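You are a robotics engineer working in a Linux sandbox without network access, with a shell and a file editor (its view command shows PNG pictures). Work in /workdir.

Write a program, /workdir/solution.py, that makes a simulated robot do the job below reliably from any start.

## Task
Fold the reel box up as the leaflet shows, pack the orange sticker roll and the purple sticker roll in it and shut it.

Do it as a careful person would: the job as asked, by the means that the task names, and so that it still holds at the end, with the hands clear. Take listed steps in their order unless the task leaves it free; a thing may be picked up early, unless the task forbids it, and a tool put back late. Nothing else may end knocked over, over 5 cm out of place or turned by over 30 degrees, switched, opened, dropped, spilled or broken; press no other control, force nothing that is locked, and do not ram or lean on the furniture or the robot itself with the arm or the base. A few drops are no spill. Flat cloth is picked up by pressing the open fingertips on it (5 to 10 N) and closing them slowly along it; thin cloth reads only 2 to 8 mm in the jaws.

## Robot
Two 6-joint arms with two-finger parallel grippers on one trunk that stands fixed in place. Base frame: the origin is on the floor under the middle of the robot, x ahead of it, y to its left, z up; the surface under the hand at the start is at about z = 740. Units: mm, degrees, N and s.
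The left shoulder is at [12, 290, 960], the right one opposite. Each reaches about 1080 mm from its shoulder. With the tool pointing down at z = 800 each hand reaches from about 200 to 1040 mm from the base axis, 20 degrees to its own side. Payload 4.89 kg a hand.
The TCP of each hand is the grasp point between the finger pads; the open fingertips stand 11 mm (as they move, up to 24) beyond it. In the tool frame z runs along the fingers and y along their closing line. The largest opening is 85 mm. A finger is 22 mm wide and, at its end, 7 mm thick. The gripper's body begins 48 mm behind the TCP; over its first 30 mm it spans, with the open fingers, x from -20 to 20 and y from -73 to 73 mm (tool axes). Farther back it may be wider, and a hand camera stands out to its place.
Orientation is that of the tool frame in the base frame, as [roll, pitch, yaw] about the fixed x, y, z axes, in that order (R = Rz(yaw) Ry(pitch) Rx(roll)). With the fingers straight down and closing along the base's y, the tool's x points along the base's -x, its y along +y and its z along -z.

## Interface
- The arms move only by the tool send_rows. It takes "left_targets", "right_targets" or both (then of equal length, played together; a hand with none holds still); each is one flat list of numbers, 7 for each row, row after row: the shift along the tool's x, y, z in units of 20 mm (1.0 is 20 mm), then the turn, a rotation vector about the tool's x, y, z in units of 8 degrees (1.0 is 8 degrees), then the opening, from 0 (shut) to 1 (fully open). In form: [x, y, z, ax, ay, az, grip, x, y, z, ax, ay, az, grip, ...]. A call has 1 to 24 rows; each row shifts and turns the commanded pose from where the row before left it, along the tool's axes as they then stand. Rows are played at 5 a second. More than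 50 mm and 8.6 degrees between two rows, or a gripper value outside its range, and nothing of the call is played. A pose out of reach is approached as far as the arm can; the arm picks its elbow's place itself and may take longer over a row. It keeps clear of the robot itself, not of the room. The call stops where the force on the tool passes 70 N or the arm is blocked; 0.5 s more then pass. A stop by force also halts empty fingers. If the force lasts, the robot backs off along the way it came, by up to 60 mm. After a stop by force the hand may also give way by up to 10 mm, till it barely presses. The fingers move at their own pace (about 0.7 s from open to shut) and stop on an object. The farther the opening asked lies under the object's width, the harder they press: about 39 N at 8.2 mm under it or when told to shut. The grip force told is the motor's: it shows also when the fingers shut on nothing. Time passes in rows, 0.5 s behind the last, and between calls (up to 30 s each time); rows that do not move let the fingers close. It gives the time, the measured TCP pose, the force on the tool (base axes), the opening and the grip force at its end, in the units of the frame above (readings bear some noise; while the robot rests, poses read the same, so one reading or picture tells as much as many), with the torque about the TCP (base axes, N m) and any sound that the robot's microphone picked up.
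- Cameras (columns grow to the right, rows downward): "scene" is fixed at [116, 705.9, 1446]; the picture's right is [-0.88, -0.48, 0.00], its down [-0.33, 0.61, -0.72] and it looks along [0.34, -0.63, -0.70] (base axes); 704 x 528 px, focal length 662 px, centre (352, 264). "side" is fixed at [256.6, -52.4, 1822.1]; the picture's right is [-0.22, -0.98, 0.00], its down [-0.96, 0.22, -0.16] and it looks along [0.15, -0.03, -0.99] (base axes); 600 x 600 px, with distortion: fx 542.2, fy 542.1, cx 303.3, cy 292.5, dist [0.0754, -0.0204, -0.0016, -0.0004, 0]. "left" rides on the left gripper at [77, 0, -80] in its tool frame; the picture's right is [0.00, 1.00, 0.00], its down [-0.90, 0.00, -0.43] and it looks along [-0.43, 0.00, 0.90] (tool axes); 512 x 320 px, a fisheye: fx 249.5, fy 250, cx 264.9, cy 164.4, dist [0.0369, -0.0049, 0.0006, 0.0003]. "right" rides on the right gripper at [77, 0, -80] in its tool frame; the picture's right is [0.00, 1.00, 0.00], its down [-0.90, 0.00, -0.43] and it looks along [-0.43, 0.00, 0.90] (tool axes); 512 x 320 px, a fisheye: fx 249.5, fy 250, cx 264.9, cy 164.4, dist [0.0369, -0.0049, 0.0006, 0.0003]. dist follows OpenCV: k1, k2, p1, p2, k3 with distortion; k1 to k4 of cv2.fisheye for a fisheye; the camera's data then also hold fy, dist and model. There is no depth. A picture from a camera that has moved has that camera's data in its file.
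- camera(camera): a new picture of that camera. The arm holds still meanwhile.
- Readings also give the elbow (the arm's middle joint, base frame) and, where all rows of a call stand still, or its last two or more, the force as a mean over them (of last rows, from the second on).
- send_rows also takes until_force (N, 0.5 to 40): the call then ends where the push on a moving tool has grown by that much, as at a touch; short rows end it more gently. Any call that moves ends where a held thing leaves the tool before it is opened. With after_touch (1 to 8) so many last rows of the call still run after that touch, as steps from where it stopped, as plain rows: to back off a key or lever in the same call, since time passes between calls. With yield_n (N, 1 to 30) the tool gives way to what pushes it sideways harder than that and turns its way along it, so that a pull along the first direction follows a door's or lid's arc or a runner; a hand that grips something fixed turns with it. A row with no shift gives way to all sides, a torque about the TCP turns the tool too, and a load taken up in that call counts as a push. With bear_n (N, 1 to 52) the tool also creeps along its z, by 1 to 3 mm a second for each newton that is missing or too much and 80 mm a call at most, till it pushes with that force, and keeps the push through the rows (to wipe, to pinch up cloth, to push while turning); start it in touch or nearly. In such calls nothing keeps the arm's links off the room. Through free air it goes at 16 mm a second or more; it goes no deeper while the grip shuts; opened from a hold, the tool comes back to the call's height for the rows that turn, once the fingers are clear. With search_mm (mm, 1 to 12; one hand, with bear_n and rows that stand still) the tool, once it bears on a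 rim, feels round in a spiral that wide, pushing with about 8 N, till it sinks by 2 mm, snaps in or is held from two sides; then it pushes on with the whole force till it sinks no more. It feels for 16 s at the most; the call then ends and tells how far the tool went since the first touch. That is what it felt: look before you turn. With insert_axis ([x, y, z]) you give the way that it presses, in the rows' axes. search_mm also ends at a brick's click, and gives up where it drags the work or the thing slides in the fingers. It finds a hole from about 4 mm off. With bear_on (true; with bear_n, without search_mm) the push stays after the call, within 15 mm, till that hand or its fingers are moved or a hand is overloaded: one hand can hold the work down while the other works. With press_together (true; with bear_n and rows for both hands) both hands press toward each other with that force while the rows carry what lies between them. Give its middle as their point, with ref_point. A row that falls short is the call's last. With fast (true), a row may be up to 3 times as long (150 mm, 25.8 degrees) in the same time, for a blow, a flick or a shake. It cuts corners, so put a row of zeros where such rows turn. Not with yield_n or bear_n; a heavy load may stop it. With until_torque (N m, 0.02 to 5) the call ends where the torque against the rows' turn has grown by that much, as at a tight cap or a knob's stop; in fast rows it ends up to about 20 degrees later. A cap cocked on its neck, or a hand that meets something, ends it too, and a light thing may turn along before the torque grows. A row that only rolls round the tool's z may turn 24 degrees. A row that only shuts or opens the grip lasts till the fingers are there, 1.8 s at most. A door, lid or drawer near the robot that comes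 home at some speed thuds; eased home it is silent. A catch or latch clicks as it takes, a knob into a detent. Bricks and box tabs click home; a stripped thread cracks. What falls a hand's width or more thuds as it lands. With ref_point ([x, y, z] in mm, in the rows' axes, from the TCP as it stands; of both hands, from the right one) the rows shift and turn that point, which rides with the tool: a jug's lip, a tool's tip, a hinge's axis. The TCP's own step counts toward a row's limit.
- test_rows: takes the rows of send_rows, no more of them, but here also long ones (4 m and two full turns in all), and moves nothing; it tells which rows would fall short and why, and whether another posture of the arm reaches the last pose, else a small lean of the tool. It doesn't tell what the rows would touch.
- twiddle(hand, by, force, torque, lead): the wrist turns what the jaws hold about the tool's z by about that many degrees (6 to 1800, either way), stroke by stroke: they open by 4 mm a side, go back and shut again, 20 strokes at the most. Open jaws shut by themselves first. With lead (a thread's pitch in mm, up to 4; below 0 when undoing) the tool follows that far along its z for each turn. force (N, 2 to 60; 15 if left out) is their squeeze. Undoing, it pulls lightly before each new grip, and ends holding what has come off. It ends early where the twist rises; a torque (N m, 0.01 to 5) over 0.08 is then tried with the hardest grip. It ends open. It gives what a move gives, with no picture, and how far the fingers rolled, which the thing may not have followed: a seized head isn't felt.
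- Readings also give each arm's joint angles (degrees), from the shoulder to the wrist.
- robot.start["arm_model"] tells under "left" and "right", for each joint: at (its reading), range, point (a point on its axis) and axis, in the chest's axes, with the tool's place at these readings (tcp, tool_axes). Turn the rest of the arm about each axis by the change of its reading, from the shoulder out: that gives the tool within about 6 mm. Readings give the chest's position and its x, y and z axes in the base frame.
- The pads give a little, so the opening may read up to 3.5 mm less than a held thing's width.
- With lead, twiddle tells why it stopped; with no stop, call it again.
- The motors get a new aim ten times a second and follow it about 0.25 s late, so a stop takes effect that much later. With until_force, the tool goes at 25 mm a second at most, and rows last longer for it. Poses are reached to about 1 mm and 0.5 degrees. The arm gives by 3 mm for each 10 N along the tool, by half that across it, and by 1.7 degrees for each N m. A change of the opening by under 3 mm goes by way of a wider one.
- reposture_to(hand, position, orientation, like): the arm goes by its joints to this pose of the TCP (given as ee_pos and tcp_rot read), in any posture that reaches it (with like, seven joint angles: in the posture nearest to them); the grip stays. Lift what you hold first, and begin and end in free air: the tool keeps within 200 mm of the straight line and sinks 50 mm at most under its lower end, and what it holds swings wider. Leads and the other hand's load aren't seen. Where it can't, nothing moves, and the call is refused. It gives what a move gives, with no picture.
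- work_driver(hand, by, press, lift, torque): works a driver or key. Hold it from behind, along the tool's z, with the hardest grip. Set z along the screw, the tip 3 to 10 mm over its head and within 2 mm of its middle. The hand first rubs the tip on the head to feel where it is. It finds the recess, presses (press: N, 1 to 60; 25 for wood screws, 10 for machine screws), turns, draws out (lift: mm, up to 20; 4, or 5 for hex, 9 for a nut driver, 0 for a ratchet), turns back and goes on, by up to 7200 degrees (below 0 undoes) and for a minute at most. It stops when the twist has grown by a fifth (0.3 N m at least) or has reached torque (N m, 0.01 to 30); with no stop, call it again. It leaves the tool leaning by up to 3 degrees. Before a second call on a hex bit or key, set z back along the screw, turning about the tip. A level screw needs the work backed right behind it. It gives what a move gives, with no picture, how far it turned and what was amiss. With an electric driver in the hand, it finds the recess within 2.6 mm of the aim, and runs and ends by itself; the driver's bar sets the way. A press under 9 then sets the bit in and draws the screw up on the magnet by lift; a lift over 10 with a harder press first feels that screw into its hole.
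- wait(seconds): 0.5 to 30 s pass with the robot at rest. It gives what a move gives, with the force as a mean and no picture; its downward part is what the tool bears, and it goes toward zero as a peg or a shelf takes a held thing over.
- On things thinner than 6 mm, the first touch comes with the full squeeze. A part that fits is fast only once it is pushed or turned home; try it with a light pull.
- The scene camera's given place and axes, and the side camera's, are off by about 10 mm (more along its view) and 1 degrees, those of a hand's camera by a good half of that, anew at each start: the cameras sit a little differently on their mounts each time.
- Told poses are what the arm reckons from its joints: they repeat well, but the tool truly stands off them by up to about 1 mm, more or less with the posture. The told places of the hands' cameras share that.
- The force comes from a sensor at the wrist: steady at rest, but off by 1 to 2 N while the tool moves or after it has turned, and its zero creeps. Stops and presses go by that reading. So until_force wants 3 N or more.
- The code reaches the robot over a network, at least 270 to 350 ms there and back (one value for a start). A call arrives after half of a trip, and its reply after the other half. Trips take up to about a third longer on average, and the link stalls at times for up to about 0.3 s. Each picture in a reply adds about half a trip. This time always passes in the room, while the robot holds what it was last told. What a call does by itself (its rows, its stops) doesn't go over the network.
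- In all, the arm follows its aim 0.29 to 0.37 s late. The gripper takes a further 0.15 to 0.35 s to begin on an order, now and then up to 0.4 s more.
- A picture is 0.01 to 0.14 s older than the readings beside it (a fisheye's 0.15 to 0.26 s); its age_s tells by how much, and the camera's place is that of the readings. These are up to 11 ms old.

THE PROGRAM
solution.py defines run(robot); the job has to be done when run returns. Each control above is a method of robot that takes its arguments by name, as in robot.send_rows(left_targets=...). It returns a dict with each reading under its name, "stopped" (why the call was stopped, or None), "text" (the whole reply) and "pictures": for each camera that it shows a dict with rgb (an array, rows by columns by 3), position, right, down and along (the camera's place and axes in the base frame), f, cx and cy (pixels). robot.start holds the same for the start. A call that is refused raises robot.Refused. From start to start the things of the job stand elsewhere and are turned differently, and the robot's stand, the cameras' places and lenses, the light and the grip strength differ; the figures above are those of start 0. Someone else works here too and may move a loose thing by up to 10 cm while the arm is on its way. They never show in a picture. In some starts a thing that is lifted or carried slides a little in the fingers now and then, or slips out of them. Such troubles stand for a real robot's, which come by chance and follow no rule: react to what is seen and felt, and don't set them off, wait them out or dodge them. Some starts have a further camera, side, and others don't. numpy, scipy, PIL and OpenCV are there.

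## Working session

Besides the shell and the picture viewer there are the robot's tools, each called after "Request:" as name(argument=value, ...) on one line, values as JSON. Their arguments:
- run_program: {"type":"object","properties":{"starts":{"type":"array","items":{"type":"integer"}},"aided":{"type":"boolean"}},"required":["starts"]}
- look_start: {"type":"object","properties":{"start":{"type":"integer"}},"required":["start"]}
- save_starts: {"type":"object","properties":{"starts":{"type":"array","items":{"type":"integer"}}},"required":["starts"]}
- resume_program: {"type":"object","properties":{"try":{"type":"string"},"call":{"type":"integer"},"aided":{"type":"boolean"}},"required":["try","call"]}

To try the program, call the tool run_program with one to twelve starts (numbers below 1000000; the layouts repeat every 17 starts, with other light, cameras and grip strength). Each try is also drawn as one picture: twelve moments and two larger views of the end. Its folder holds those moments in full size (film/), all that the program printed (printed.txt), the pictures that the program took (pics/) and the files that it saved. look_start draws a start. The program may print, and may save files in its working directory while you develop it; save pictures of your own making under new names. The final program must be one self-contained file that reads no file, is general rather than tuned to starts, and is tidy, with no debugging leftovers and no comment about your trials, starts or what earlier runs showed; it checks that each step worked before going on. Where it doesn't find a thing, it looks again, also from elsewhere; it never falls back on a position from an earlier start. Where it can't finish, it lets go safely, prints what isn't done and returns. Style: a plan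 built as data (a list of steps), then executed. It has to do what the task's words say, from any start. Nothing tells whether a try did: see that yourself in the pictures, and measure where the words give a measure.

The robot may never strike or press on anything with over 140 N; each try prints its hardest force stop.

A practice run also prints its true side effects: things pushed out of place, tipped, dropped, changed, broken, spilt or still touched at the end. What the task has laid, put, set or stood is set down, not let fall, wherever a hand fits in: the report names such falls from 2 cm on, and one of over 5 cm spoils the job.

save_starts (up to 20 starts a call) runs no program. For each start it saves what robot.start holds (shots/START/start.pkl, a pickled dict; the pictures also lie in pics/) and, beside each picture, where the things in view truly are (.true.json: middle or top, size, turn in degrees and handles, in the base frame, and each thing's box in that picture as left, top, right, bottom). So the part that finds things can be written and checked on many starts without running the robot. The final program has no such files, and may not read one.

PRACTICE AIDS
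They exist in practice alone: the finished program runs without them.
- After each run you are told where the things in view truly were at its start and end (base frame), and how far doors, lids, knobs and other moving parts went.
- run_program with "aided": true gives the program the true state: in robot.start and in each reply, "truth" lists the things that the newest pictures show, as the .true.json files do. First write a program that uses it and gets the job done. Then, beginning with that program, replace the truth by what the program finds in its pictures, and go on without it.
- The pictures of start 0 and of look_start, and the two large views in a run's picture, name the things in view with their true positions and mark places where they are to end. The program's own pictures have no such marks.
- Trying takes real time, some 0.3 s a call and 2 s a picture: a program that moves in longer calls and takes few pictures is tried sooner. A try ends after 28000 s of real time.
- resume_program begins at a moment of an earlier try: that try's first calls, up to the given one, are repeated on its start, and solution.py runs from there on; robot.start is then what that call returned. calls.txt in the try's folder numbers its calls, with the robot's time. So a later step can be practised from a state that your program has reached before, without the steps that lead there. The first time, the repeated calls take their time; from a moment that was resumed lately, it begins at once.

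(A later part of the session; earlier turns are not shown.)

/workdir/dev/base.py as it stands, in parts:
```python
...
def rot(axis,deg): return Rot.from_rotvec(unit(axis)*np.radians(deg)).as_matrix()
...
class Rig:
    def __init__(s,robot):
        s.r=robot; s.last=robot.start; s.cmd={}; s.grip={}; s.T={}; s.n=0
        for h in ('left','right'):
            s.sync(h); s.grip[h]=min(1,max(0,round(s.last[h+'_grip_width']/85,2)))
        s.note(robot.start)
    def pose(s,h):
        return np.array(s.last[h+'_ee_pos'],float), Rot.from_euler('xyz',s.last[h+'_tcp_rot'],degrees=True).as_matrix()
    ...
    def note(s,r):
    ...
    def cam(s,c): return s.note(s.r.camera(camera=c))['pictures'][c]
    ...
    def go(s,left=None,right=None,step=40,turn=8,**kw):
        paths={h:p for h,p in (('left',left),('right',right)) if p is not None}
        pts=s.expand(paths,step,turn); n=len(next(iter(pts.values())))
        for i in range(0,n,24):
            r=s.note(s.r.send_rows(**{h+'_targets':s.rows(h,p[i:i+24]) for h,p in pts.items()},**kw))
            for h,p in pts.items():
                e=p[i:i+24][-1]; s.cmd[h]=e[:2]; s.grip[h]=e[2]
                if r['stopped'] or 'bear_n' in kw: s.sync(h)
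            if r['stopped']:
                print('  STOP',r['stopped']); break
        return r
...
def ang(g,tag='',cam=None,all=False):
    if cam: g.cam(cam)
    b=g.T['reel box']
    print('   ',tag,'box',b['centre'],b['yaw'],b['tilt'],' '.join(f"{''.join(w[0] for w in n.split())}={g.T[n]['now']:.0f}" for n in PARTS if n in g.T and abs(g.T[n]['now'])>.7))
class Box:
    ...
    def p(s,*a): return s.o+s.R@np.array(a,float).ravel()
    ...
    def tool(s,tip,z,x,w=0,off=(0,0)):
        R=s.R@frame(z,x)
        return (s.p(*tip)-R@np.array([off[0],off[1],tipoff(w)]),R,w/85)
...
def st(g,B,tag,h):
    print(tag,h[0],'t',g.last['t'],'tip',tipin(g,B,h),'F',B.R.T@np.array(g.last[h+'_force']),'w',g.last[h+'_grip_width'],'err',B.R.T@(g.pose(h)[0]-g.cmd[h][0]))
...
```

View /tmp/a.png

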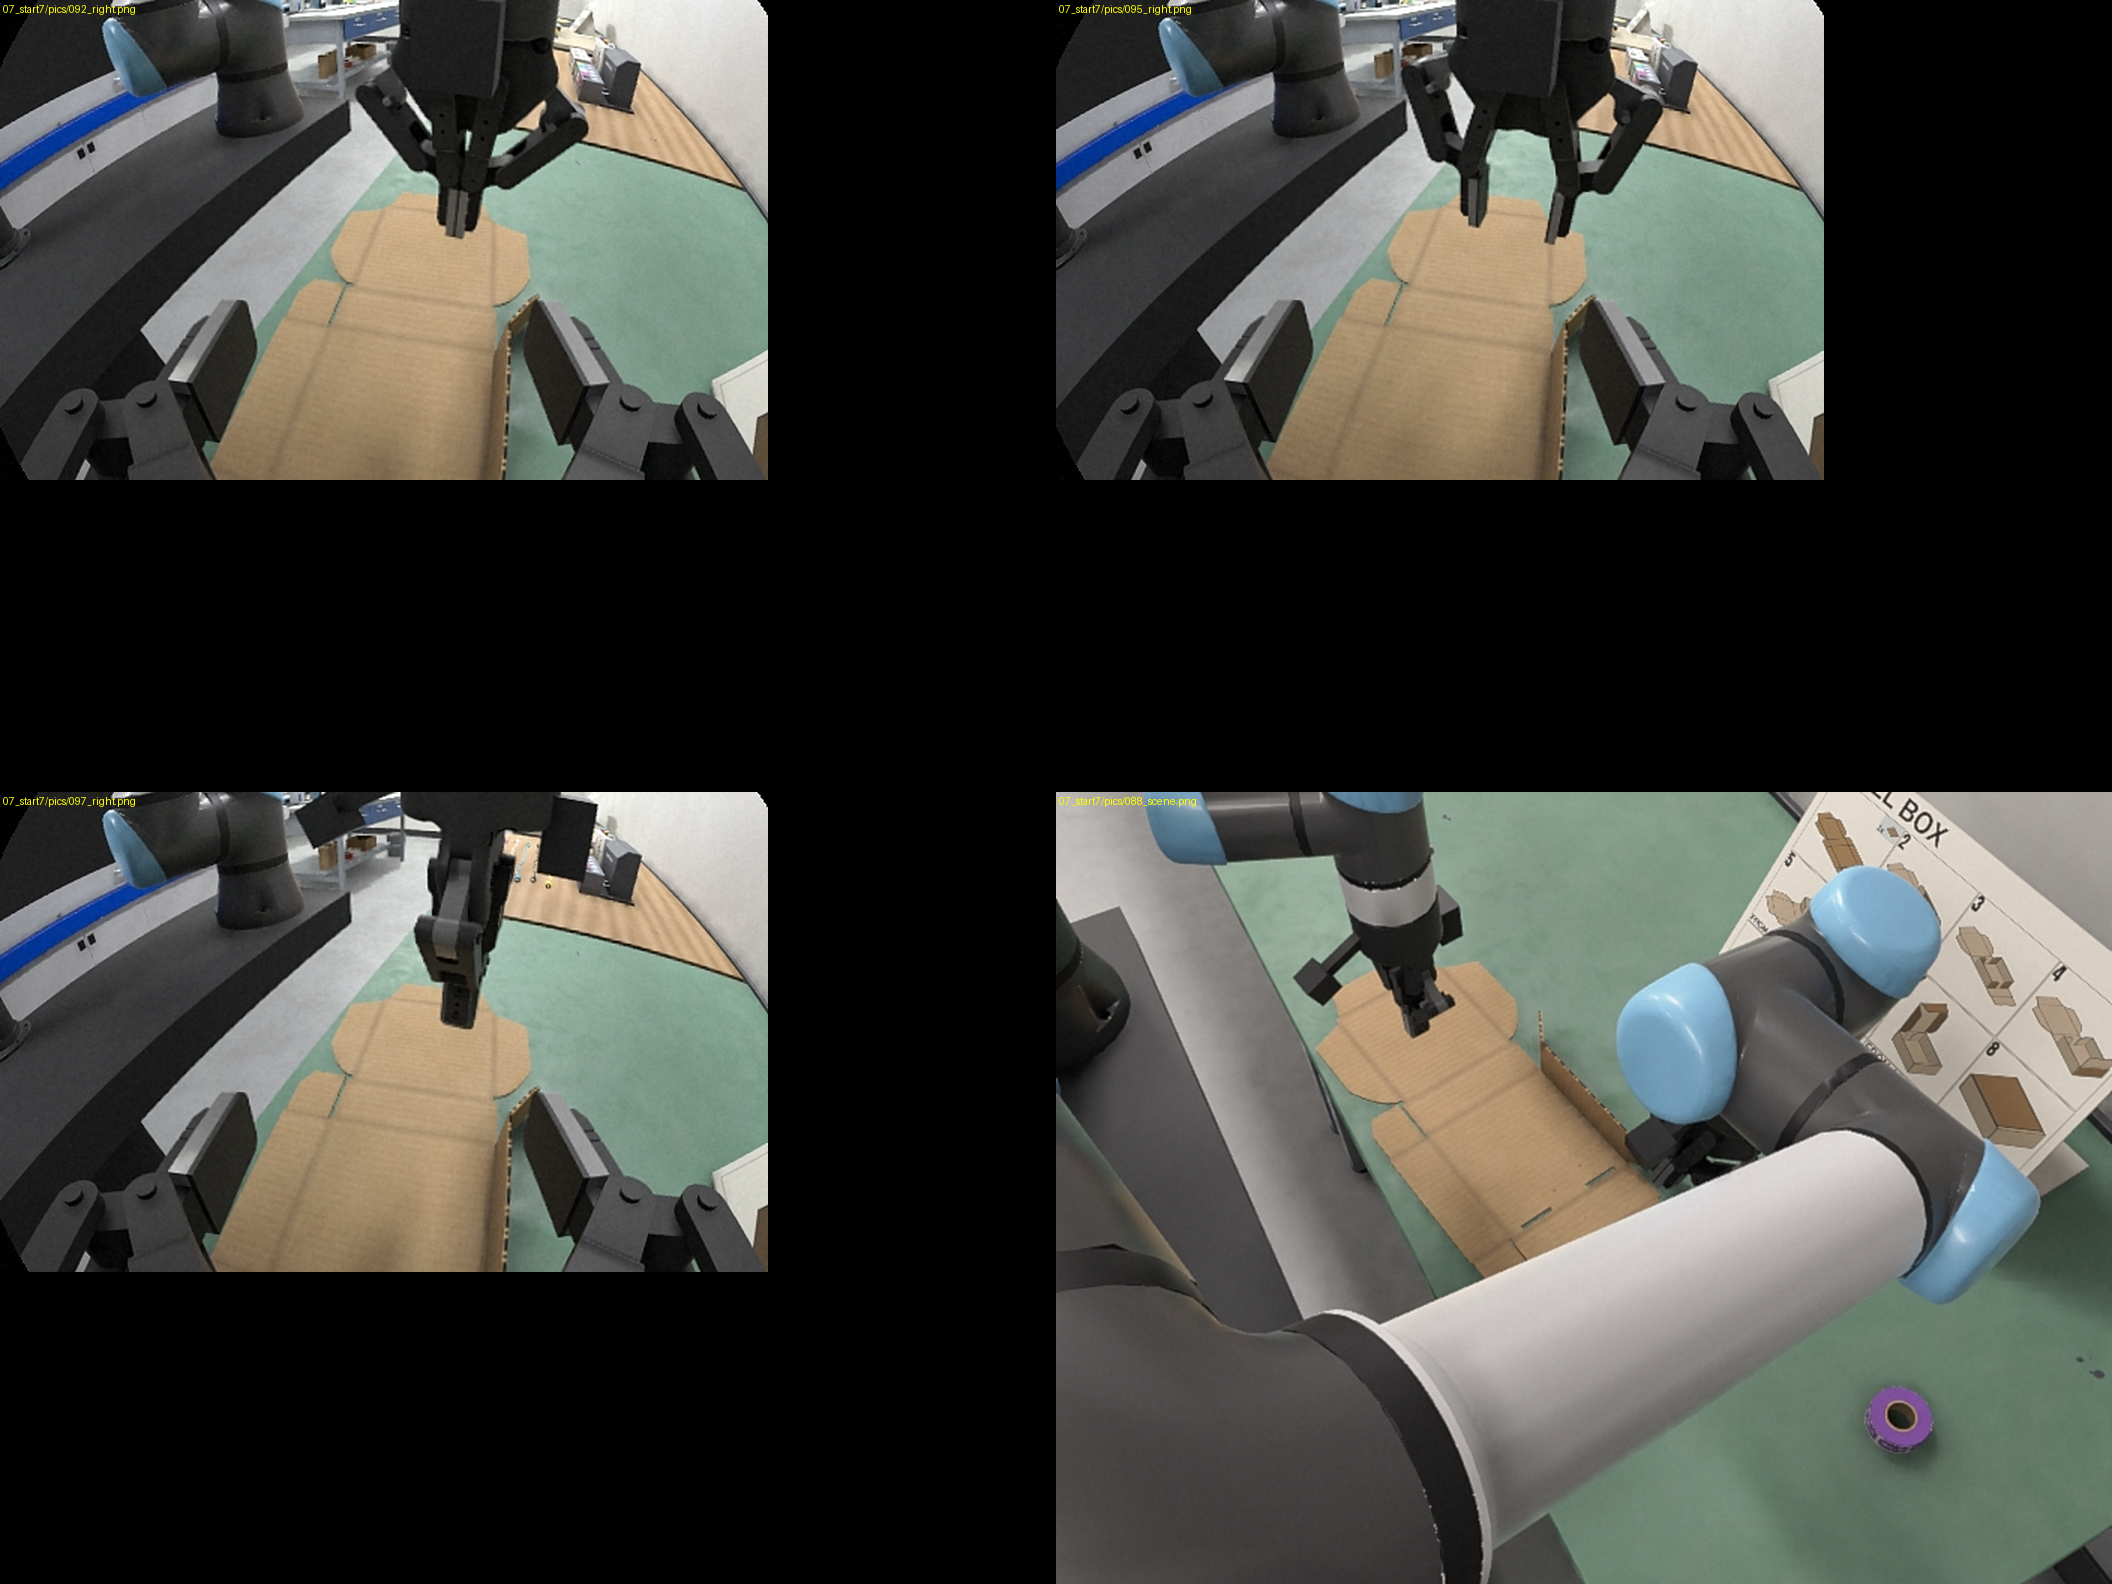

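```bash
cd /workdir; cat >> dev/base.py <<'E'
def cs(a): return np.cos(np.radians(a)),np.sin(np.radians(a))
DOWN=(0,0,-1)
def W(g,s): g.note(g.r.wait(seconds=s))
E
cat > dev/e3.py <<'E'
def liftpath(L,pen,a_end,hw=11):
    pts=[]
    for a in np.arange(0,a_end+1,8):
        c,s=cs(a); pts.append((L*c+1.5*s+hw-pen*np.interp(a,[0,30,60],[1,1,.4]),max(-.5,1.5+L*s-1.5*c-np.interp(a,[0,30,60],[.5,1.5,4]))))
    return pts
def pushpath(a0,a1,r,hw=11,L=48):
    pts=[]
    for a in np.linspace(a0,a1,int(abs(a1-a0)/10)+2):
        c,s=cs(a)
        pts.append(((L*c if a<90 else r*c)+1.5*s+hw,1.5+r*s-1.5*c))
    return pts
def side(g,B,s,wk,hd,hold=0):
    zl=[.2*s,-.45 if hd=='left' else .45,-1]; X=(-1,0,0)
    H=lambda z:B.tool((-40*s,0,z),zl,(-1,0,0))
    T=lambda u,z:B.tool((s*(74.1+u),0,z),DOWN,X)
    g.go(**{hd:[H(120),H(15)],wk:[T(66,120),T(66,15)]})
    g.cam(wk)
    g.go(**{hd:[H(-10)],wk:[T(66,-.7)]},step=6); st(g,B,'hold',hd)
    lp=liftpath(48,5,48)
    g.go(**{wk:[T(*lp[0])]},step=5); st(g,B,'in',wk)
    g.go(**{wk:[T(*p) for p in lp[1:]]}); st(g,B,'up',wk); ang(g)
    if g.T[('right' if s>0 else 'left')+' side']['now']<30:
        g.go(**{wk:[T(66,40),T(66,-.7)]})
        g.go(**{wk:[T(*lp[0])]},step=5); st(g,B,'in',wk)
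        g.go(**{wk:[T(*p) for p in lp[1:]]}); st(g,B,'up',wk); ang(g)
    g.go(**{wk:[T(*p) for p in pushpath(60,136,40)]}); st(g,B,'over',wk); ang(g)
    for t in hold:
        if t: W(g,t); st(g,B,'held',wk); ang(g)
        g.go(**{wk:[T(*p) for p in pushpath(136,60,40)]}); ang(g,'rel'); W(g,3); ang(g,'rel')
        if t is not hold[-1]: g.go(**{wk:[T(*p) for p in pushpath(60,136,40)]}); st(g,B,'over',wk); ang(g)
    g.go(**{hd:[H(120)],wk:[T(40,120)]})
def run(robot):
    g=Rig(robot); B=Box(437.36,63.66,8.79)
    side(g,B,1,'right','left',(0,1,10,30,29.9))
    g.go(right=[B.tool((50,-150,150),DOWN,(-1,0,0))],left=[B.tool((0,50,150),DOWN,(-1,0,0))])
    side(g,B,-1,'right','left',(30,))
E
cat dev/base.py dev/e3.py > solution.py
```

```text
(no output)
```

Request:
run_program(starts=[7], aided=true)

```text
start 7: the program ran to its end; ended at 194 s after 39 calls; force stops 0; side effects: none; picture: runs/008_start7/film.png
truly, at the start (base frame, mm): reel box middle [437.0, 64.0, 741.0], turned 9.0 degrees; sticker roll middle [389.0, -202.0, 750.0], turned 72.0 degrees; reel box inside top [437.0, 65.0, 743.0], turned 9.0 degrees; sticker roll middle [595.0, -358.0, 750.0], turned 42.0 degrees; reel box right side middle [534.0, 79.0, 741.0], turned to -0.0 degrees (shut 90.0, open 0.0); reel box right back ear middle [519.0, 180.0, 741.0], turned to 0.0 degrees (shut 90.0, open 0.0); reel box right front ear middle [550.0, -25.0, 741.0], turned to -0.0 degrees (shut 90.0, open 0.0); reel box back wall middle [422.0, 166.0, 741.0], turned to -0.0 degrees (shut 90.0, open 0.0); reel box front wall middle [453.0, -39.0, 741.0], turned to -0.0 degrees (shut 90.0, open 0.0); reel box right lid wing middle [493.0, 279.0, 741.0], turned to 0.0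 degrees (shut 90.0, open 0.0); reel box wall top middle [457.0, -66.0, 741.0], turned to -0.0 degrees (shut 90.0, open 0.0); reel box inner wall middle [461.0, -92.0, 741.0], turned to 0.0 degrees (shut 90.0, open 0.0); reel box left side middle [340.0, 49.0, 741.0], turned to -0.0 degrees (shut 90.0, open 0.0); reel box lid middle [407.0, 262.0, 741.0], turned to 0.0 degrees (shut 90.0, open 0.0); leaflet middle [830.0, -30.0, 873.0], turned -86.0 degrees; reel box left back ear middle [325.0, 150.0, 741.0], turned to 0.0 degrees (shut 90.0, open 0.0)
truly, at the end (base frame, mm): reel box middle [439.0, 64.0, 741.0], turned 9.0 degrees; sticker roll middle [389.0, -202.0, 750.0], turned 72.0 degrees; reel box inside top [439.0, 66.0, 743.0], turned 9.0 degrees; sticker roll middle [595.0, -358.0, 750.0], turned 42.0 degrees; reel box right side middle [516.0, 76.0, 765.0], turned to 80.0 degrees (shut 90.0, open 0.0); reel box left side middle [342.0, 49.0, 742.0], turned to 0.0 degrees (shut 90.0, open 0.0); reel box right back ear middle [501.0, 177.0, 765.0], turned to -0.9 degrees (shut 90.0, open 0.0); reel box right front ear middle [533.0, -28.0, 765.0], turned to -0.9 degrees (shut 90.0, open 0.0); reel box back wall middle [424.0, 166.0, 742.0], turned to 0.1 degrees (shut 90.0, open 0.0); reel box left back ear middle [327.0, 151.0, 742.0], turned to 0.2 degrees (shut 90.0, open 0.0); reel box left front ear middle [358.0, -55.0, 742.0], turned to 0.0 degrees (shut 90.0, open 0.0); reel box front wall middle [455.0, -38.0, 742.0], turned to 0.0 degrees (shut 90.0, open 0.0); reel box wall top middle [459.0, -65.0, 742.0], turned to -0.0 degrees (shut 90.0, open 0.0); reel box inner wall middle [463.0, -92.0, 742.0], turned to -0.0 degrees (shut 90.0, open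 0.0); reel box lid middle [409.0, 263.0, 742.0], turned to -0.2 degrees (shut 90.0, open 0.0); reel box right lid wing middle [495.0, 279.0, 742.0], turned to 0.0 degrees (shut 90.0, open 0.0)
truly, parts that move: reel box right side turns from 90 (shut) to 0 (open) degrees: -0 at the start, -0 to 134.7 on the way, 80 at the end; reel box right back ear turns from 90 (shut) to 0 (open) degrees: 0 at the start, -0.9 to 0.1 on the way, -0.9 at the end; reel box right front ear turns from 90 (shut) to 0 (open) degrees: -0 at the start, -1 to -0 on the way, -0.9 at the end; reel box back wall turns from 90 (shut) to 0 (open) degrees: -0 at the start, -0 to 0.3 on the way, 0.1 at the end; reel box front wall turns from 90 (shut) to 0 (open) degrees: -0 at the start, -0 to 0.1 on the way, 0 at the end; reel box right lid wing turns from 90 (shut) to 0 (open) degrees: 0 at the start, 0 to 0 on the way, 0 at the end; reel box wall top turns from 90 (shut) to 0 (open) degrees: -0 at the start, -0 to -0 on the way, -0 at the end; reel box inner wall turns from 90 (shut) to 0 (open) degrees: 0 at the start, 0 to 0 on the way, -0 at the end
.0, 63.0, 741.0] 9.0 0 rs=70
    rel box [437.0, 63.0, 741.0] 9.0 0 rs=70
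over r t 22.9 tip [57.9  0.3 31.6] F [3.9 1.6 2.4] w 0.0 err [0.4 0.3 1.2]
     box [437.0, 63.0, 741.0] 9.0 0 rs=134
held r t 24.8 tip [57.7  0.2 31.5] F [3.5 1.3 2. ] w 0.0 err [0.3 0.2 1.1]
     box [437.0, 63.0, 741.0] 9.0 0 rs=134
    rel box [438.0, 63.0, 741.0] 9.0 0 rs=76
    rel box [438.0, 63.0, 741.0] 9.0 0 rs=76
over r t 34.6 tip [57.7  0.1 31.5] F [ 3.3 -0.1  2. ] w 0.0 err [0.2 0.1 1.1]
     box [438.0, 63.0, 741.0] 9.0 0 rs=135 rfe=-1 rbe=-1
held r t 45.6 tip [57.6  0.1 31.5] F [ 3.  -0.3  2.6] w 0.0 err [0.2 0.1 1.1]
     box [438.0, 63.0, 741.0] 9.0 0 rs=135 rfe=-1 rbe=-1
    rel box [438.0, 63.0, 741.0] 9.0 0 rs=80 rfe=-1 rbe=-1
    rel box [438.0, 63.0, 741.0] 9.0 0 rs=80 rfe=-1 rbe=-1
over r t 55.3 tip [57.9  0.1 31.5] F [ 2.7 -0.2  1.9] w 0.0 err [0.5 0.1 1.1]
     box [438.0, 63.0, 741.0] 9.0 0 rs=134 rfe=-1 rbe=-1
held r t 86.2 tip [57.9  0.2 31.5] F [ 2.1 -0.4  2. ] w 0.0 err [0.5 0.2 1.1]
     box [438.0, 63.0, 741.0] 9.0 0 rs=134 rfe=-1 rbe=-1
    rel box [438.0, 63.0, 741.0] 9.0 0 rs=80 rfe=-1 rbe=-1
    rel box [438.0, 63.0, 741.0] 9.0 0 rs=80 rfe=-1 rbe=-1
over r t 95.7 tip [58.   0.1 31.5] F [2.9 2.1 1.5] w 0.0 err [0.5 0.1 1.1]
     box [438.0, 63.0, 741.0] 9.0 0 rs=135 rfe=-1 rbe=-1
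held r t 126.4 tip [57.9 -0.2 31.5] F [2.5 1.4 2.1] w 0.0 err [ 0.4 -0.2  1.1]
     box [438.0, 63.0, 741.0] 9.0 0 rs=135 rfe=-1 rbe=-1
    rel box [438.0, 63.0, 741.0] 9.0 0 rs=80 rfe=-1 rbe=-1
    rel box [438.0, 63.0, 741.0] 9.0 0 rs=80 rfe=-1 rbe=-1
hold l t 142.5 tip [40.   0.7  3.8] F [-8.8  3.7 38.2] w 0.0 err [-0.1  1.  13.7]
in r t 144.0 tip [-131.8   -0.5    0.4] F [-7.6  0.2  0.8] w 0.0 err [-3.6 -0.4  0.9]
up r t 146.2 tip [-116.4   -0.6   33.8] F [-0.1  0.1 -0.3] w 0.0 err [-1.3 -0.6  0.6]
     box [439.0, 64.0, 741.0] 9.0 0 rs=80 rfe=-1 rbe=-1
in r t 149.4 tip [-130.8   -0.5   -0.3] F [-5.   1.1  1.2] w 0.0 err [-2.7 -0.5  0.2]
up r t 151.7 tip [-115.8   -0.2   33.3] F [-0.6  0.4 -0.4] w 0.0 err [-0.7 -0.2  0.1]
     box [439.0, 64.0, 741.0] 9.0 0 rs=80 rfe=-1 rbe=-1
over r t 154.5 tip [-58.3  -0.5  30.5] F [-1.1 -0.7 -0.3] w 0.0 err [-0.9 -0.5  0.1]
     box [439.0, 64.0, 741.0] 9.0 0 rs=80 rfe=-1 rbe=-1
held r t 185.3 tip [-58.4  -0.5  30.6] F [-0.   0.6 -0.1] w 0.0 err [-1.  -0.4  0.2]
     box [440.0, 63.0, 741.0] 9.0 0 rs=80 rfe=-1 rbe=-1
    rel box [440.0, 63.0, 741.0] 9.0 0 rs=80 rfe=-1 rbe=-1
    rel box [440.0, 63.0, 741.0] 9.0 0 rs=80 rfe=-1 rbe=-1
```

```bash
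cd /workdir; head -14 $(ls -d runs/*|tail -1)/printed.txt
```

```text
hold l t 6.6 tip [-40.3  -0.3   4. ] F [-2.6  3.4 37.5] w 0.0 err [-0.2  0.1 13.9]
in r t 8.2 tip [133.2   0.4   1.7] F [15.5  2.1  0.9] w 0.0 err [4.7 0.4 2.2]
up r t 10.4 tip [118.2   0.4  35.7] F [ 9.4 -0.1  2.6] w 0.0 err [2.8 0.4 2.5]
     box [437.0, 63.0, 741.0] 9.0 0 rs=48
over r t 13.3 tip [58.  -0.2 31.4] F [3.5 0.7 2.8] w 0.0 err [ 0.5 -0.1  1. ]
     box [437.0, 63.0, 741.0] 9.0 0 rs=134
    rel box [437.0, 63.0, 741.0] 9.0 0 rs=70
    rel box [437.0, 63.0, 741.0] 9.0 0 rs=70
over r t 22.9 tip [57.9  0.3 31.6] F [3.9 1.6 2.4] w 0.0 err [0.4 0.3 1.2]
     box [437.0, 63.0, 741.0] 9.0 0 rs=134
held r t 24.8 tip [57.7  0.2 31.5] F [3.5 1.3 2. ] w 0.0 err [0.3 0.2 1.1]
     box [437.0, 63.0, 741.0] 9.0 0 rs=134
    rel box [438.0, 63.0, 741.0] 9.0 0 rs=76
    rel box [438.0, 63.0, 741.0] 9.0 0 rs=76
```

```bash
cd /workdir; python3 - <<'E'
s=open('dev/base.py').read()
s=s.replace("""        s.note(robot.start)
""","""        s.note(robot.start); s.log=[]
        if RESUME:
            e=min(RESUME,key=lambda e:abs(e['t']-s.last['t']))
            if abs(e['t']-s.last['t'])<1.5 and s.last['t']>0: s.cmd={h:(np.array(p),np.array(R)) for h,(p,R) in e['cmd'].items()}; s.grip=e['grip']; print('resumed',e['t'])
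""")
s=s.replace("""            if r['stopped']:
                print""","""            s.log.append(dict(t=s.last['t'],cmd={h:(p.tolist(),R.tolist()) for h,(p,R) in s.cmd.items()},grip=dict(s.grip))); json.dump(s.log,open('state.json','w'))
            if r['stopped']:
                print""")
open('dev/base.py','w').write(s)
E
cat > mk.sh <<'E'
#!/bin/bash
# mk.sh [-r rundir] files...
if [ "$1" = -r ]; then f=$(find runs/$2* -name state.json|head -1); echo "RESUME=$(cat $f)" > solution.py; shift 2; else echo "RESUME=None" > solution.py; fi
cat dev/base.py "$@" >> solution.py; python3 -m py_compile solution.py
E
chmod +x mk.sh
cat > dev/ops.py <<'E'
def force(g,B,h): return B.R.T@np.array(g.last[h+'_force'])
def relocate(g,B):
    b=g.T['reel box']; B.o[:2]=b['centre'][:2]
    P={'lid':(0,201),'lid flap':(0,294.5),'inner wall':(0,-157.7),'front wall':(0,-103.3),'back wall':(0,103.1)}
    a=[]
    for n in ('front wall','back wall','right side','left side'):
        if n in g.T and 'pivot' in g.T[n]: pass
    yaw=np.degrees(np.arctan2(B.R[1,0],B.R[0,0]))
    if abs(yaw-b['yaw'])>.6: B.R=rot([0,0,1],b['yaw'])
def pushpath(a0,a1,r,hw=11,L=48):
    pts=[]
    for a in np.linspace(a0,a1,int(abs(a1-a0)/10)+2):
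        c,s=cs(a)
        pts.append(((L*c if a<90 else r*c)+1.5*s+hw,1.5+r*s-1.5*c))
    return pts
def lift(g,B,wk,T,out,L,N=16,a_end=48):
    """T(u,z): tool pose with the fingertip u out from the crease"""
    f0=force(g,B,wk)@out; u=L+11-3; z=-1
    for k in range(4):
        g.go(**{wk:[T(u,z)]},step=5); f=force(g,B,wk)@out-f0; st(g,B,f'in {u:.1f} {f:.1f}',wk)
        if f>N-2.5: break
        u-=(N-f)/2.5
    pen=L+11-u; pts=[]
    for a in np.arange(8,a_end+1,8):
        c,s=cs(a); pts.append((L*c+1.5*s+11-pen*np.interp(a,[0,20,60],[1,1,.3]),1.5+L*s-1.5*c-np.interp(a,[0,30,60],[1,2.5,4])))
    g.go(**{wk:[T(*p) for p in pts]}); st(g,B,'up',wk); ang(g)
    return force(g,B,wk)@out-f0
def hold(g,B,hd,x,y,zl,X=(-1,0,0),w=0):
    return lambda z:B.tool((x,y,z),zl,X,w)
def side(g,B,s,wk,hd):
    H=hold(g,B,hd,-40*s,0,[.2*s,-.45 if hd=='left' else .45,-1]); X=(-1,0,0)
    T=lambda u,z:B.tool((s*(74.1+u),0,z),DOWN,X)
    g.go(**{hd:[H(120),H(15)],wk:[T(66,120),T(66,15)]})
    g.cam(wk)
    g.go(**{hd:[H(-10)],wk:[T(66,-1)]},step=6); st(g,B,'hold',hd)
    for k in range(3):
        if lift(g,B,wk,T,np.array([s,0,0]),48)>3: break
        g.go(**{wk:[T(66,40),T(66,-1)]})
    g.go(**{wk:[T(*p) for p in pushpath(60,134,40)]}); st(g,B,'over',wk); ang(g)
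    W(g,8)
    g.go(**{wk:[T(*p) for p in pushpath(134,70,40)[::2]]+[T(40,120)]}); ang(g,'rel')
    g.go(**{hd:[H(120)]}); relocate(g,B)
def ear(g,B,s,e,wk,end=165,r=40,zt=25):
    T=lambda u,v,z:B.tool((s*(74.1+5+u),e*(75.7+v),z),DOWN,(-1,0,0))
    def c(a):
        c_,s_=cs(a); return (-r*s_+1.5*c_+11*np.clip(c_*3,-1,1),r*c_+1.5*s_+12)
    g.go(**{wk:[T(25,r+8,90),T(25,r+8,zt)]})
    g.go(**{wk:[T(*c(a),zt) for a in np.linspace(0,end,14)]}); st(g,B,'ear',wk); ang(g)
    W(g,3)
    g.go(**{wk:[T(*c(a),zt) for a in np.linspace(end,end-60,4)]+[T(*c(end-60),100)]}); ang(g,'rel')
E
cat > dev/e3.py <<'E'
def run(robot):
    g=Rig(robot); B=Box(437.36,63.66,8.79)
    side(g,B,1,'right','left')
    g.go(right=[B.tool((50,-150,150),DOWN,(-1,0,0))],left=[B.tool((0,50,150),DOWN,(-1,0,0))])
    side(g,B,-1,'right','left')
    H=hold(g,B,'left',0,150,(0,-.2,-1),(0,1,0),85)
    g.go(left=[H(120),H(10)]); g.go(left=[H(-7)],step=6); g.cam('right')
    ear(g,B,-1,-1,'right'); ear(g,B,1,-1,'right')
    g.cam('right')
    g.go(left=[H(120)]); relocate(g,B)
    H=hold(g,B,'right',0,-150,(0,.2,-1),(0,-1,0),85)
    g.go(right=[H(120),H(10)]); g.go(right=[H(-7)],step=6); g.cam('left')
    g.go(left=[B.tool((0,150,120),DOWN,(-1,0,0))])
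    ear(g,B,-1,1,'left'); ear(g,B,1,1,'left')
    g.go(right=[H(120)]); ang(g,'end','scene')
E
./mk.sh dev/ops.py dev/e3.py
```

```text
(no output)
```

Request:
run_program(starts=[7], aided=true)

```text
start 7: the program ran to its end; ended at 129 s after 49 calls; force stops 0; side effects: none; picture: runs/009_start7/film.png
truly, at the start (base frame, mm): reel box middle [437.0, 64.0, 741.0], turned 9.0 degrees; sticker roll middle [389.0, -202.0, 750.0], turned 72.0 degrees; reel box inside top [437.0, 65.0, 743.0], turned 9.0 degrees; sticker roll middle [595.0, -358.0, 750.0], turned 42.0 degrees; reel box right side middle [534.0, 79.0, 741.0], turned to -0.0 degrees (shut 90.0, open 0.0); reel box right back ear middle [519.0, 180.0, 741.0], turned to 0.0 degrees (shut 90.0, open 0.0); reel box right front ear middle [550.0, -25.0, 741.0], turned to -0.0 degrees (shut 90.0, open 0.0); reel box back wall middle [422.0, 166.0, 741.0], turned to -0.0 degrees (shut 90.0, open 0.0); reel box front wall middle [453.0, -39.0, 741.0], turned to -0.0 degrees (shut 90.0, open 0.0); reel box right lid wing middle [493.0, 279.0, 741.0], turned to 0.0 degrees (shut 90.0, open 0.0); reel box wall top middle [457.0, -66.0, 741.0], turned to -0.0 degrees (shut 90.0, open 0.0); reel box inner wall middle [461.0, -92.0, 741.0], turned to 0.0 degrees (shut 90.0, open 0.0); reel box left side middle [340.0, 49.0, 741.0], turned to -0.0 degrees (shut 90.0, open 0.0); reel box lid middle [407.0, 262.0, 741.0], turned to 0.0 degrees (shut 90.0, open 0.0); leaflet middle [830.0, -30.0, 873.0], turned -86.0 degrees; reel box left back ear middle [325.0, 150.0, 741.0], turned to 0.0 degrees (shut 90.0, open 0.0)
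truly, at the end (base frame, mm): reel box middle [440.0, 64.0, 742.0], turned 9.0 degrees; sticker roll middle [389.0, -202.0, 750.0], turned 72.0 degrees; reel box inside top [440.0, 66.0, 743.0], turned 9.0 degrees; sticker roll middle [595.0, -358.0, 750.0], turned 42.0 degrees; reel box right back ear middle [485.0, 147.0, 773.0], turned to 90.7 degrees (shut 90.0, open 0.0); reel box left back ear middle [369.0, 131.0, 775.0], turned to 89.8 degrees (shut 90.0, open 0.0); reel box back wall middle [425.0, 167.0, 742.0], turned to -0.1 degrees (shut 90.0, open 0.0); reel box inner wall middle [463.0, -92.0, 742.0], turned to 0.4 degrees (shut 90.0, open 0.0); reel box wall top middle [459.0, -65.0, 742.0], turned to -0.3 degrees (shut 90.0, open 0.0); reel box right front ear middle [505.0, -2.0, 774.0], turned to 90.7 degrees (shut 90.0, open 0.0); reel box left front ear middle [394.0, -19.0, 776.0], turned to 89.8 degrees (shut 90.0, open 0.0); reel box right side middle [521.0, 77.0, 764.0], turned to 69.8 degrees (shut 90.0, open 0.0); reel box front wall middle [455.0, -38.0, 742.0], turned to -0.0 degrees (shut 90.0, open 0.0); reel box left side middle [356.0, 52.0, 763.0], turned to 64.6 degrees (shut 90.0, open 0.0); reel box lid middle [410.0, 264.0, 741.0], turned to 0.1 degrees (shut 90.0, open 0.0); reel box right lid wing middle [497.0, 280.0, 742.0], turned to 0.3 degrees (shut 90.0, open 0.0)
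truly, parts that move: reel box right side turns from 90 (shut) to 0 (open) degrees: -0 at the start, -0 to 133.6 on the way, 69.8 at the end; reel box right back ear turns from 90 (shut) to 0 (open) degrees: 0 at the start, -0.2 to 157.2 on the way, 90.7 at the end; reel box right front ear turns from 90 (shut) to 0 (open) degrees: -0 at the start, -0 to 157.2 on the way, 90.7 at the end; reel box back wall turns from 90 (shut) to 0 (open) degrees: -0 at the start, -0.1 to 0.2 on the way, -0.1 at the end; reel box front wall turns from 90 (shut) to 0 (open) degrees: -0 at the start, -0 to -0 on the way, -0 at the end; reel box right lid wing turns from 90 (shut) to 0 (open) degrees: 0 at the start, 0 to 0.3 on the way, 0.3 at the end; reel box wall top turns from 90 (shut) to 0 (open) degrees: -0 at the start, -0.3 to -0 on the way, -0.3 at the end; reel box inner wall turns from 90 (shut) to 0 (open) degrees: 0 at the start, 0 to 0.4 on the way, 0.4 at the end
hold l t 6.6 tip [-40.3  -0.3   4. ] F [-2.4  3.2 37.2] w 0.0 err [-0.2  0.1 13.9]
in 56.0 8.4 r t 8.1 tip [133.3   0.    0.2] F [8.6 1.7 0. ] w 0.0 err [2.9 0.  1.2]
in 53.0 17.7 r t 9.3 tip [133.2  -0.    0.7] F [17.8  0.7  0.1] w 0.0 err [ 5.6 -0.   1.7]
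up r t 11.7 tip [118.5  -0.1  35.3] F [ 9.8 -0.1  3.9] w 0.0 err [ 3.  -0.1  2.5]
     box [437.0, 63.0, 741.0] 9.0 0 rs=47
over r t 14.5 tip [58.6 -0.1 31.8] F [4.1 0.4 1.8] w 0.0 err [ 0.1 -0.1  0.5]
     box [437.0, 63.0, 741.0] 9.0 0 rs=133
    rel box [437.0, 63.0, 741.0] 9.0 0 rs=79
hold l t 35.2 tip [39.3  0.9  3.7] F [-9.5  4.4 40. ] w 0.0 err [-0.7  1.3 13.6]
in 56.0 2.1 r t 36.6 tip [-131.8   -0.6   -0.3] F [-3.   1.1  2.3] w 0.0 err [-1.7 -0.6  0.7]
in 50.4 12.7 r t 38.0 tip [-130.3   -0.2    0.2] F [-13.6  -0.9   5.6] w 0.0 err [-5.5 -0.1  1.2]
in 49.1 13.5 r t 39.1 tip [-129.5   -0.2    0.1] F [-14.4   1.2   5.3] w 0.0 err [-6.  -0.2  1.1]
up r t 41.4 tip [-116.8   -0.7   32.2] F [-7.3 -0.4  0.1] w 0.0 err [-3.4 -0.6 -0.6]
     box [441.0, 64.0, 741.0] 9.0 0 ls=42 rs=79
over r t 44.1 tip [-59.3   0.1  32.3] F [-1.8  0.3  3.9] w 0.0 err [-1.   0.2  1. ]
     box [441.0, 64.0, 741.0] 9.0 0 ls=127 rs=79
    rel box [441.0, 64.0, 741.0] 9.0 0 ls=75 rs=79
ear r t 69.8 tip [-56.6 -49.6  24.9] F [ 1.2 -0.1 -0.3] w 0.0 err [-0.4 -0.1 -0.1]
     box [439.0, 64.0, 742.0] 9.0 0 ls=66 rs=79 lfe=156
    rel box [440.0, 64.0, 742.0] 9.0 0 ls=66 rs=79 lfe=90
ear r t 82.8 tip [ 56.3 -49.3  24.1] F [-1.4 -0.4  0. ] w 0.0 err [ 0.   0.2 -0.9]
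     box [440.0, 64.0, 742.0] 9.0 0 ls=66 rs=70 lfe=90 rfe=157
    rel box [440.0, 64.0, 742.0] 9.0 0 ls=66 rs=70 lfe=90 rfe=91
ear l t 107.3 tip [-57.2  50.   24.4] F [0.6 0.8 0.1] w 0.0 err [-0.9  0.6 -0.6]
     box [440.0, 64.0, 742.0] 9.0 0 ls=65 rs=70 lfe=90 rfe=91 lbe=156
    rel box [440.0, 64.0, 742.0] 9.0 0 ls=65 rs=70 lfe=90 rfe=91 lbe=90
ear l t 120.2 tip [56.1 49.1 24. ] F [-0.6  0.5  0.1] w 0.0 err [-0.2 -0.3 -1. ]
     box [440.0, 64.0, 742.0] 9.0 0 ls=65 rs=70 lfe=90 rfe=91 lbe=90 rbe=157
    rel box [440.0, 65.0, 742.0] 9.0 0 ls=65 rs=70 lfe=90 rfe=91 lbe=90 rbe=91
    end box [440.0, 64.0, 742.0] 9.0 0 ls=65 rs=70 lfe=90 rfe=91 lbe=90 rbe=91
```

```bash
cd /workdir; d=$(ls -d runs/*|tail -1); head -14 $d/printed.txt; ls $d
```

```text
hold l t 6.6 tip [-40.3  -0.3   4. ] F [-2.4  3.2 37.2] w 0.0 err [-0.2  0.1 13.9]
in 56.0 8.4 r t 8.1 tip [133.3   0.    0.2] F [8.6 1.7 0. ] w 0.0 err [2.9 0.  1.2]
in 53.0 17.7 r t 9.3 tip [133.2  -0.    0.7] F [17.8  0.7  0.1] w 0.0 err [ 5.6 -0.   1.7]
up r t 11.7 tip [118.5  -0.1  35.3] F [ 9.8 -0.1  3.9] w 0.0 err [ 3.  -0.1  2.5]
     box [437.0, 63.0, 741.0] 9.0 0 rs=47
over r t 14.5 tip [58.6 -0.1 31.8] F [4.1 0.4 1.8] w 0.0 err [ 0.1 -0.1  0.5]
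     box [437.0, 63.0, 741.0] 9.0 0 rs=133
    rel box [437.0, 63.0, 741.0] 9.0 0 rs=79
hold l t 35.2 tip [39.3  0.9  3.7] F [-9.5  4.4 40. ] w 0.0 err [-0.7  1.3 13.6]
in 56.0 2.1 r t 36.6 tip [-131.8   -0.6   -0.3] F [-3.   1.1  2.3] w 0.0 err [-1.7 -0.6  0.7]
in 50.4 12.7 r t 38.0 tip [-130.3   -0.2    0.2] F [-13.6  -0.9   5.6] w 0.0 err [-5.5 -0.1  1.2]
in 49.1 13.5 r t 39.1 tip [-129.5   -0.2    0.1] F [-14.4   1.2   5.3] w 0.0 err [-6.  -0.2  1.1]
up r t 41.4 tip [-116.8   -0.7   32.2] F [-7.3 -0.4  0.1] w 0.0 err [-3.4 -0.6 -0.6]
     box [441.0, 64.0, 741.0] 9.0 0 ls=42 rs=79
calls.txt
film
film.png
pics
printed.txt
solution.py
state.json
```

```bash
cd /workdir; tail -3 runs/009_start7/calls.txt; cat >> dev/ops.py <<'E'
def front(g,B,wk,hd):
    H=hold(g,B,hd,0,30,(0,-.4,-1),(0,1,0))
    T=lambda u,z:B.tool((0,-79.2-u,z),DOWN,(0,-1,0))
    g.go(**{hd:[H(120),H(15)],wk:[T(116,120),T(116,15)]})
    g.cam(wk)
    g.go(**{hd:[H(-10)],wk:[T(116,-1)]},step=6); st(g,B,'hold',hd)
    lift(g,B,wk,T,np.array([0,-1,0]),100.3,N=10,a_end=40)
    g.go(**{wk:[T(*p) for p in pushpath(50,75,88,L=100)]}); st(g,B,'over',wk); ang(g)
    g.go(**{wk:[T(125,85)]}); ang(g,'rel')
def roll(g,B,wk,hd):
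    def P(psi,lam,r=30):
        c,s=cs(psi); c2,s2=cs(psi/2)
        cp=np.array([-79.2+6.9*s2+r*s-1.5*c,49.5+6.9*c2+r*c+1.5*s])
        cl,sl=cs(lam); ey=np.array([cl,sl])
        A=cp-ey*np.interp(psi+lam,[60,100],[12,0])
        w=38 if psi<100 else (A[0]+80.7)/cl
        m=A-ey*w/2
        return B.tool((0,m[0],m[1]),(0,sl,-cl),(-1,0,0),w)
    p=P(0,20)
    sh=lambda y,z:(p[0]+B.R@[0,y,z],p[1],p[2])
    g.go(**{wk:[sh(-100,20),sh(-100,-25)]}); g.cam(wk)
    g.go(**{wk:[sh(-60,-15),sh(-30,-3),p]},step=10); st(g,B,'0',wk); ang(g)
    for psi,lam in ((20,20),(40,20),(60,20),(75,20),(90,20),(100,20),(110,17),(120,13),(130,9),(140,5),(150,0),(160,0),(170,0)):
        g.go(**{wk:[P(psi,lam)]},step=5); st(g,B,f'{psi}',wk); ang(g)
        if psi in (90,140): g.cam(wk); g.cam(hd)
    r=g.go(**{wk:[B.tool((0,-75.7,20),DOWN,(-1,0,0),4)]*5}); st(g,B,'pinch',wk); ang(g); print([l for l in r['text'].split('\n') if 'left_' not in l and 'right_' not in l and 'chest' not in l])
    W(g,2)
    g.go(**{wk:[B.tool((0,-75.7,20),DOWN,(-1,0,0),30)]*3+[B.tool((0,-75.7,100),DOWN,(-1,0,0),30)]}); ang(g,'rel',wk)
E
cat > dev/e3.py <<'E'
def run(robot):
    g=Rig(robot); B=Box(440,64.3,8.79)
    g.go(left=[B.tool((0,100,150),DOWN,(-1,0,0))],right=[B.tool((0,-200,150),DOWN,(0,-1,0))])
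    front(g,B,'right','left')
    roll(g,B,'right','left')
E
./mk.sh -r 009 dev/ops.py dev/e3.py
```

```text
47 126.3 s send_rows
48 128.1 s send_rows
49 128.5 s camera
```

Request:
resume_program(try="009_start7", call=49, aided=true)

```text
start 7: the program ran to its end; ended at 189 s after 32 calls; force stops 0; side effects: reel box is still touched; picture: runs/010_start7/film.png
truly, at the start (base frame, mm): reel box middle [437.0, 64.0, 741.0], turned 9.0 degrees; sticker roll middle [389.0, -202.0, 750.0], turned 72.0 degrees; reel box inside top [437.0, 65.0, 743.0], turned 9.0 degrees; sticker roll middle [595.0, -358.0, 750.0], turned 42.0 degrees; reel box right side middle [534.0, 79.0, 741.0], turned to -0.0 degrees (shut 90.0, open 0.0); reel box right back ear middle [519.0, 180.0, 741.0], turned to 0.0 degrees (shut 90.0, open 0.0); reel box right front ear middle [550.0, -25.0, 741.0], turned to -0.0 degrees (shut 90.0, open 0.0); reel box back wall middle [422.0, 166.0, 741.0], turned to -0.0 degrees (shut 90.0, open 0.0); reel box front wall middle [453.0, -39.0, 741.0], turned to -0.0 degrees (shut 90.0, open 0.0); reel box right lid wing middle [493.0, 279.0, 741.0], turned to 0.0 degrees (shut 90.0, open 0.0); reel box wall top middle [457.0, -66.0, 741.0], turned to -0.0 degrees (shut 90.0, open 0.0); reel box inner wall middle [461.0, -92.0, 741.0], turned to 0.0 degrees (shut 90.0, open 0.0); reel box left side middle [340.0, 49.0, 741.0], turned to -0.0 degrees (shut 90.0, open 0.0); reel box lid middle [407.0, 262.0, 741.0], turned to 0.0 degrees (shut 90.0, open 0.0); leaflet middle [830.0, -30.0, 873.0], turned -86.0 degrees; reel box left back ear middle [325.0, 150.0, 741.0], turned to 0.0 degrees (shut 90.0, open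 0.0)
truly, at the end (base frame, mm): reel box middle [441.0, 64.0, 741.0], turned 8.0 degrees; sticker roll middle [389.0, -202.0, 750.0], turned 72.0 degrees; reel box inside top [441.0, 66.0, 743.0], turned 8.0 degrees; sticker roll middle [595.0, -358.0, 750.0], turned 42.0 degrees; reel box right back ear middle [487.0, 147.0, 773.0], turned to 90.7 degrees (shut 90.0, open 0.0); reel box back wall middle [426.0, 166.0, 741.0], turned to 0.3 degrees (shut 90.0, open 0.0); reel box left back ear middle [371.0, 131.0, 775.0], turned to 89.8 degrees (shut 90.0, open 0.0); reel box right side middle [523.0, 76.0, 764.0], turned to 69.8 degrees (shut 90.0, open 0.0); reel box left side middle [358.0, 52.0, 763.0], turned to 64.6 degrees (shut 90.0, open 0.0); reel box left front ear middle [395.0, -19.0, 776.0], turned to 89.8 degrees (shut 90.0, open 0.0); reel box right front ear middle [506.0, -2.0, 774.0], turned to 90.6 degrees (shut 90.0, open 0.0); reel box inner wall middle [463.0, -84.0, 774.0], turned to 0.4 degrees (shut 90.0, open 0.0); reel box wall top middle [460.0, -62.0, 759.0], turned to 14.9 degrees (shut 90.0, open 0.0); reel box front wall middle [456.0, -37.0, 749.0], turned to 18.4 degrees (shut 90.0, open 0.0); reel box lid middle [412.0, 263.0, 742.0], turned to -0.3 degrees (shut 90.0, open 0.0); reel box left lid wing middle [325.0, 254.0, 742.0], turned to 0.3 degrees (shut 90.0, open 0.0)
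truly, parts that move: reel box right side turns from 90 (shut) to 0 (open) degrees: -0 at the start, -0 to 133.6 on the way, 69.8 at the end; reel box right back ear turns from 90 (shut) to 0 (open) degrees: 0 at the start, -0.2 to 157.2 on the way, 90.7 at the end; reel box right front ear turns from 90 (shut) to 0 (open) degrees: -0 at the start, -0 to 157.2 on the way, 90.6 at the end; reel box back wall turns from 90 (shut) to 0 (open) degrees: -0 at the start, -0.1 to 0.3 on the way, 0.3 at the end; reel box front wall turns from 90 (shut) to 0 (open) degrees: -0 at the start, -0 to 47.5 on the way, 18.4 at the end; reel box right lid wing turns from 90 (shut) to 0 (open) degrees: 0 at the start, 0 to 0.3 on the way, 0.3 at the end; reel box wall top turns from 90 (shut) to 0 (open) degrees: -0 at the start, -0.3 to 38.2 on the way, 14.9 at the end; reel box inner wall turns from 90 (shut) to 0 (open) degrees: 0 at the start, 0 to 12.9 on the way, 0.4 at the end
0.   0.4 -0.8]
     box [441.0, 64.0, 741.0] 8.0 0 ls=65 rs=70 lfe=90 rfe=91 lbe=90 rbe=91 fw=18 wt=15
40 r t 158.1 tip [ -0.1 -87.5  68.5] F [-0.1 -0.6 -0.2] w 38.2 err [-0.1  0.3 -0.9]
     box [441.0, 64.0, 741.0] 8.0 0 ls=65 rs=70 lfe=90 rfe=91 lbe=90 rbe=91 fw=18 wt=15
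60 r t 159.9 tip [  0.2 -73.   62.6] F [0.2 0.2 0.1] w 38.2 err [ 0.1  1.  -0.7]
     box [441.0, 64.0, 741.0] 8.0 0 ls=65 rs=70 lfe=90 rfe=91 lbe=90 rbe=91 fw=18 wt=15
75 r t 161.6 tip [ -0.5 -65.5  56.6] F [ 0.  -0.4  0.8] w 38.2 err [-0.5  0.1 -0.6]
     box [441.0, 64.0, 741.0] 8.0 0 ls=65 rs=70 lfe=90 rfe=91 lbe=90 rbe=91 fw=18 wt=15
90 r t 163.0 tip [  0.3 -61.5  49.1] F [0.6 0.5 0.4] w 38.2 err [ 0.3  0.7 -0.3]
     box [441.0, 64.0, 741.0] 8.0 0 ls=65 rs=70 lfe=90 rfe=91 lbe=90 rbe=91 fw=18 wt=15
100 r t 166.1 tip [ -0.3 -61.7  42.7] F [-1.   0.1  0.1] w 38.9 err [-0.3  0.6 -0.9]
     box [441.0, 64.0, 741.0] 8.0 0 ls=65 rs=70 lfe=90 rfe=91 lbe=90 rbe=91 fw=18 wt=15
110 r t 168.0 tip [  0.5 -62.8  38.9] F [-0.1  0.4 -0.2] w 38.2 err [ 0.4  0.  -0.3]
     box [441.0, 64.0, 741.0] 8.0 0 ls=65 rs=70 lfe=90 rfe=91 lbe=90 rbe=91 fw=18 wt=15
120 r t 169.9 tip [  0.  -63.4  34.8] F [0.4 0.4 0.5] w 34.9 err [-0.   0.  -0.5]
     box [441.0, 64.0, 741.0] 8.0 0 ls=65 rs=70 lfe=90 rfe=91 lbe=90 rbe=91 fw=18 wt=15
130 r t 171.9 tip [  0.4 -64.4  30.5] F [-0.2  0.2  0.7] w 32.0 err [ 0.3  0.4 -1.2]
     box [441.0, 64.0, 741.0] 8.0 0 ls=65 rs=70 lfe=90 rfe=91 lbe=90 rbe=91 fw=18 wt=15
140 r t 173.7 tip [  0.4 -66.   27.7] F [0.1 0.5 0.5] w 28.8 err [ 0.4  0.4 -1. ]
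     box [441.0, 64.0, 741.0] 8.0 0 ls=65 rs=70 lfe=90 rfe=91 lbe=90 rbe=91 fw=18 wt=15
150 r t 176.9 tip [  0.1 -68.   25.9] F [-0.1  0.9  0.1] w 24.8 err [ 0.1  0.5 -0.2]
     box [441.0, 64.0, 741.0] 8.0 0 ls=65 rs=70 lfe=90 rfe=91 lbe=90 rbe=91 fw=18 wt=15
160 r t 178.7 tip [ -0.1 -69.9  22.3] F [0.1 1.  0.7] w 20.2 err [-0.2  0.8 -0.8]
     box [441.0, 64.0, 741.0] 8.0 0 ls=65 rs=70 lfe=90 rfe=91 lbe=90 rbe=91 fw=18 wt=15
170 r t 180.5 tip [  0.1 -72.6  20.1] F [0.2 0.8 0.3] w 14.8 err [-0.   0.5 -0.7]
     box [441.0, 64.0, 741.0] 8.0 0 ls=65 rs=70 lfe=90 rfe=91 lbe=90 rbe=91 fw=18 wt=15
pinch r t 182.6 tip [  0.2 -75.4  19.4] F [0.5 1.  0.4] w 4.0 err [ 0.1  0.3 -0.6]
     box [441.0, 64.0, 741.0] 8.0 0 ls=65 rs=70 lfe=90 rfe=91 lbe=90 rbe=91 fw=18 wt=15
['t: 182.6', "right joints allow a turn about the tool's z of: [150.0, -190.0]"]
    rel box [441.0, 64.0, 741.0] 8.0 0 ls=65 rs=70 lfe=90 rfe=91 lbe=90 rbe=91 fw=18 wt=15
```

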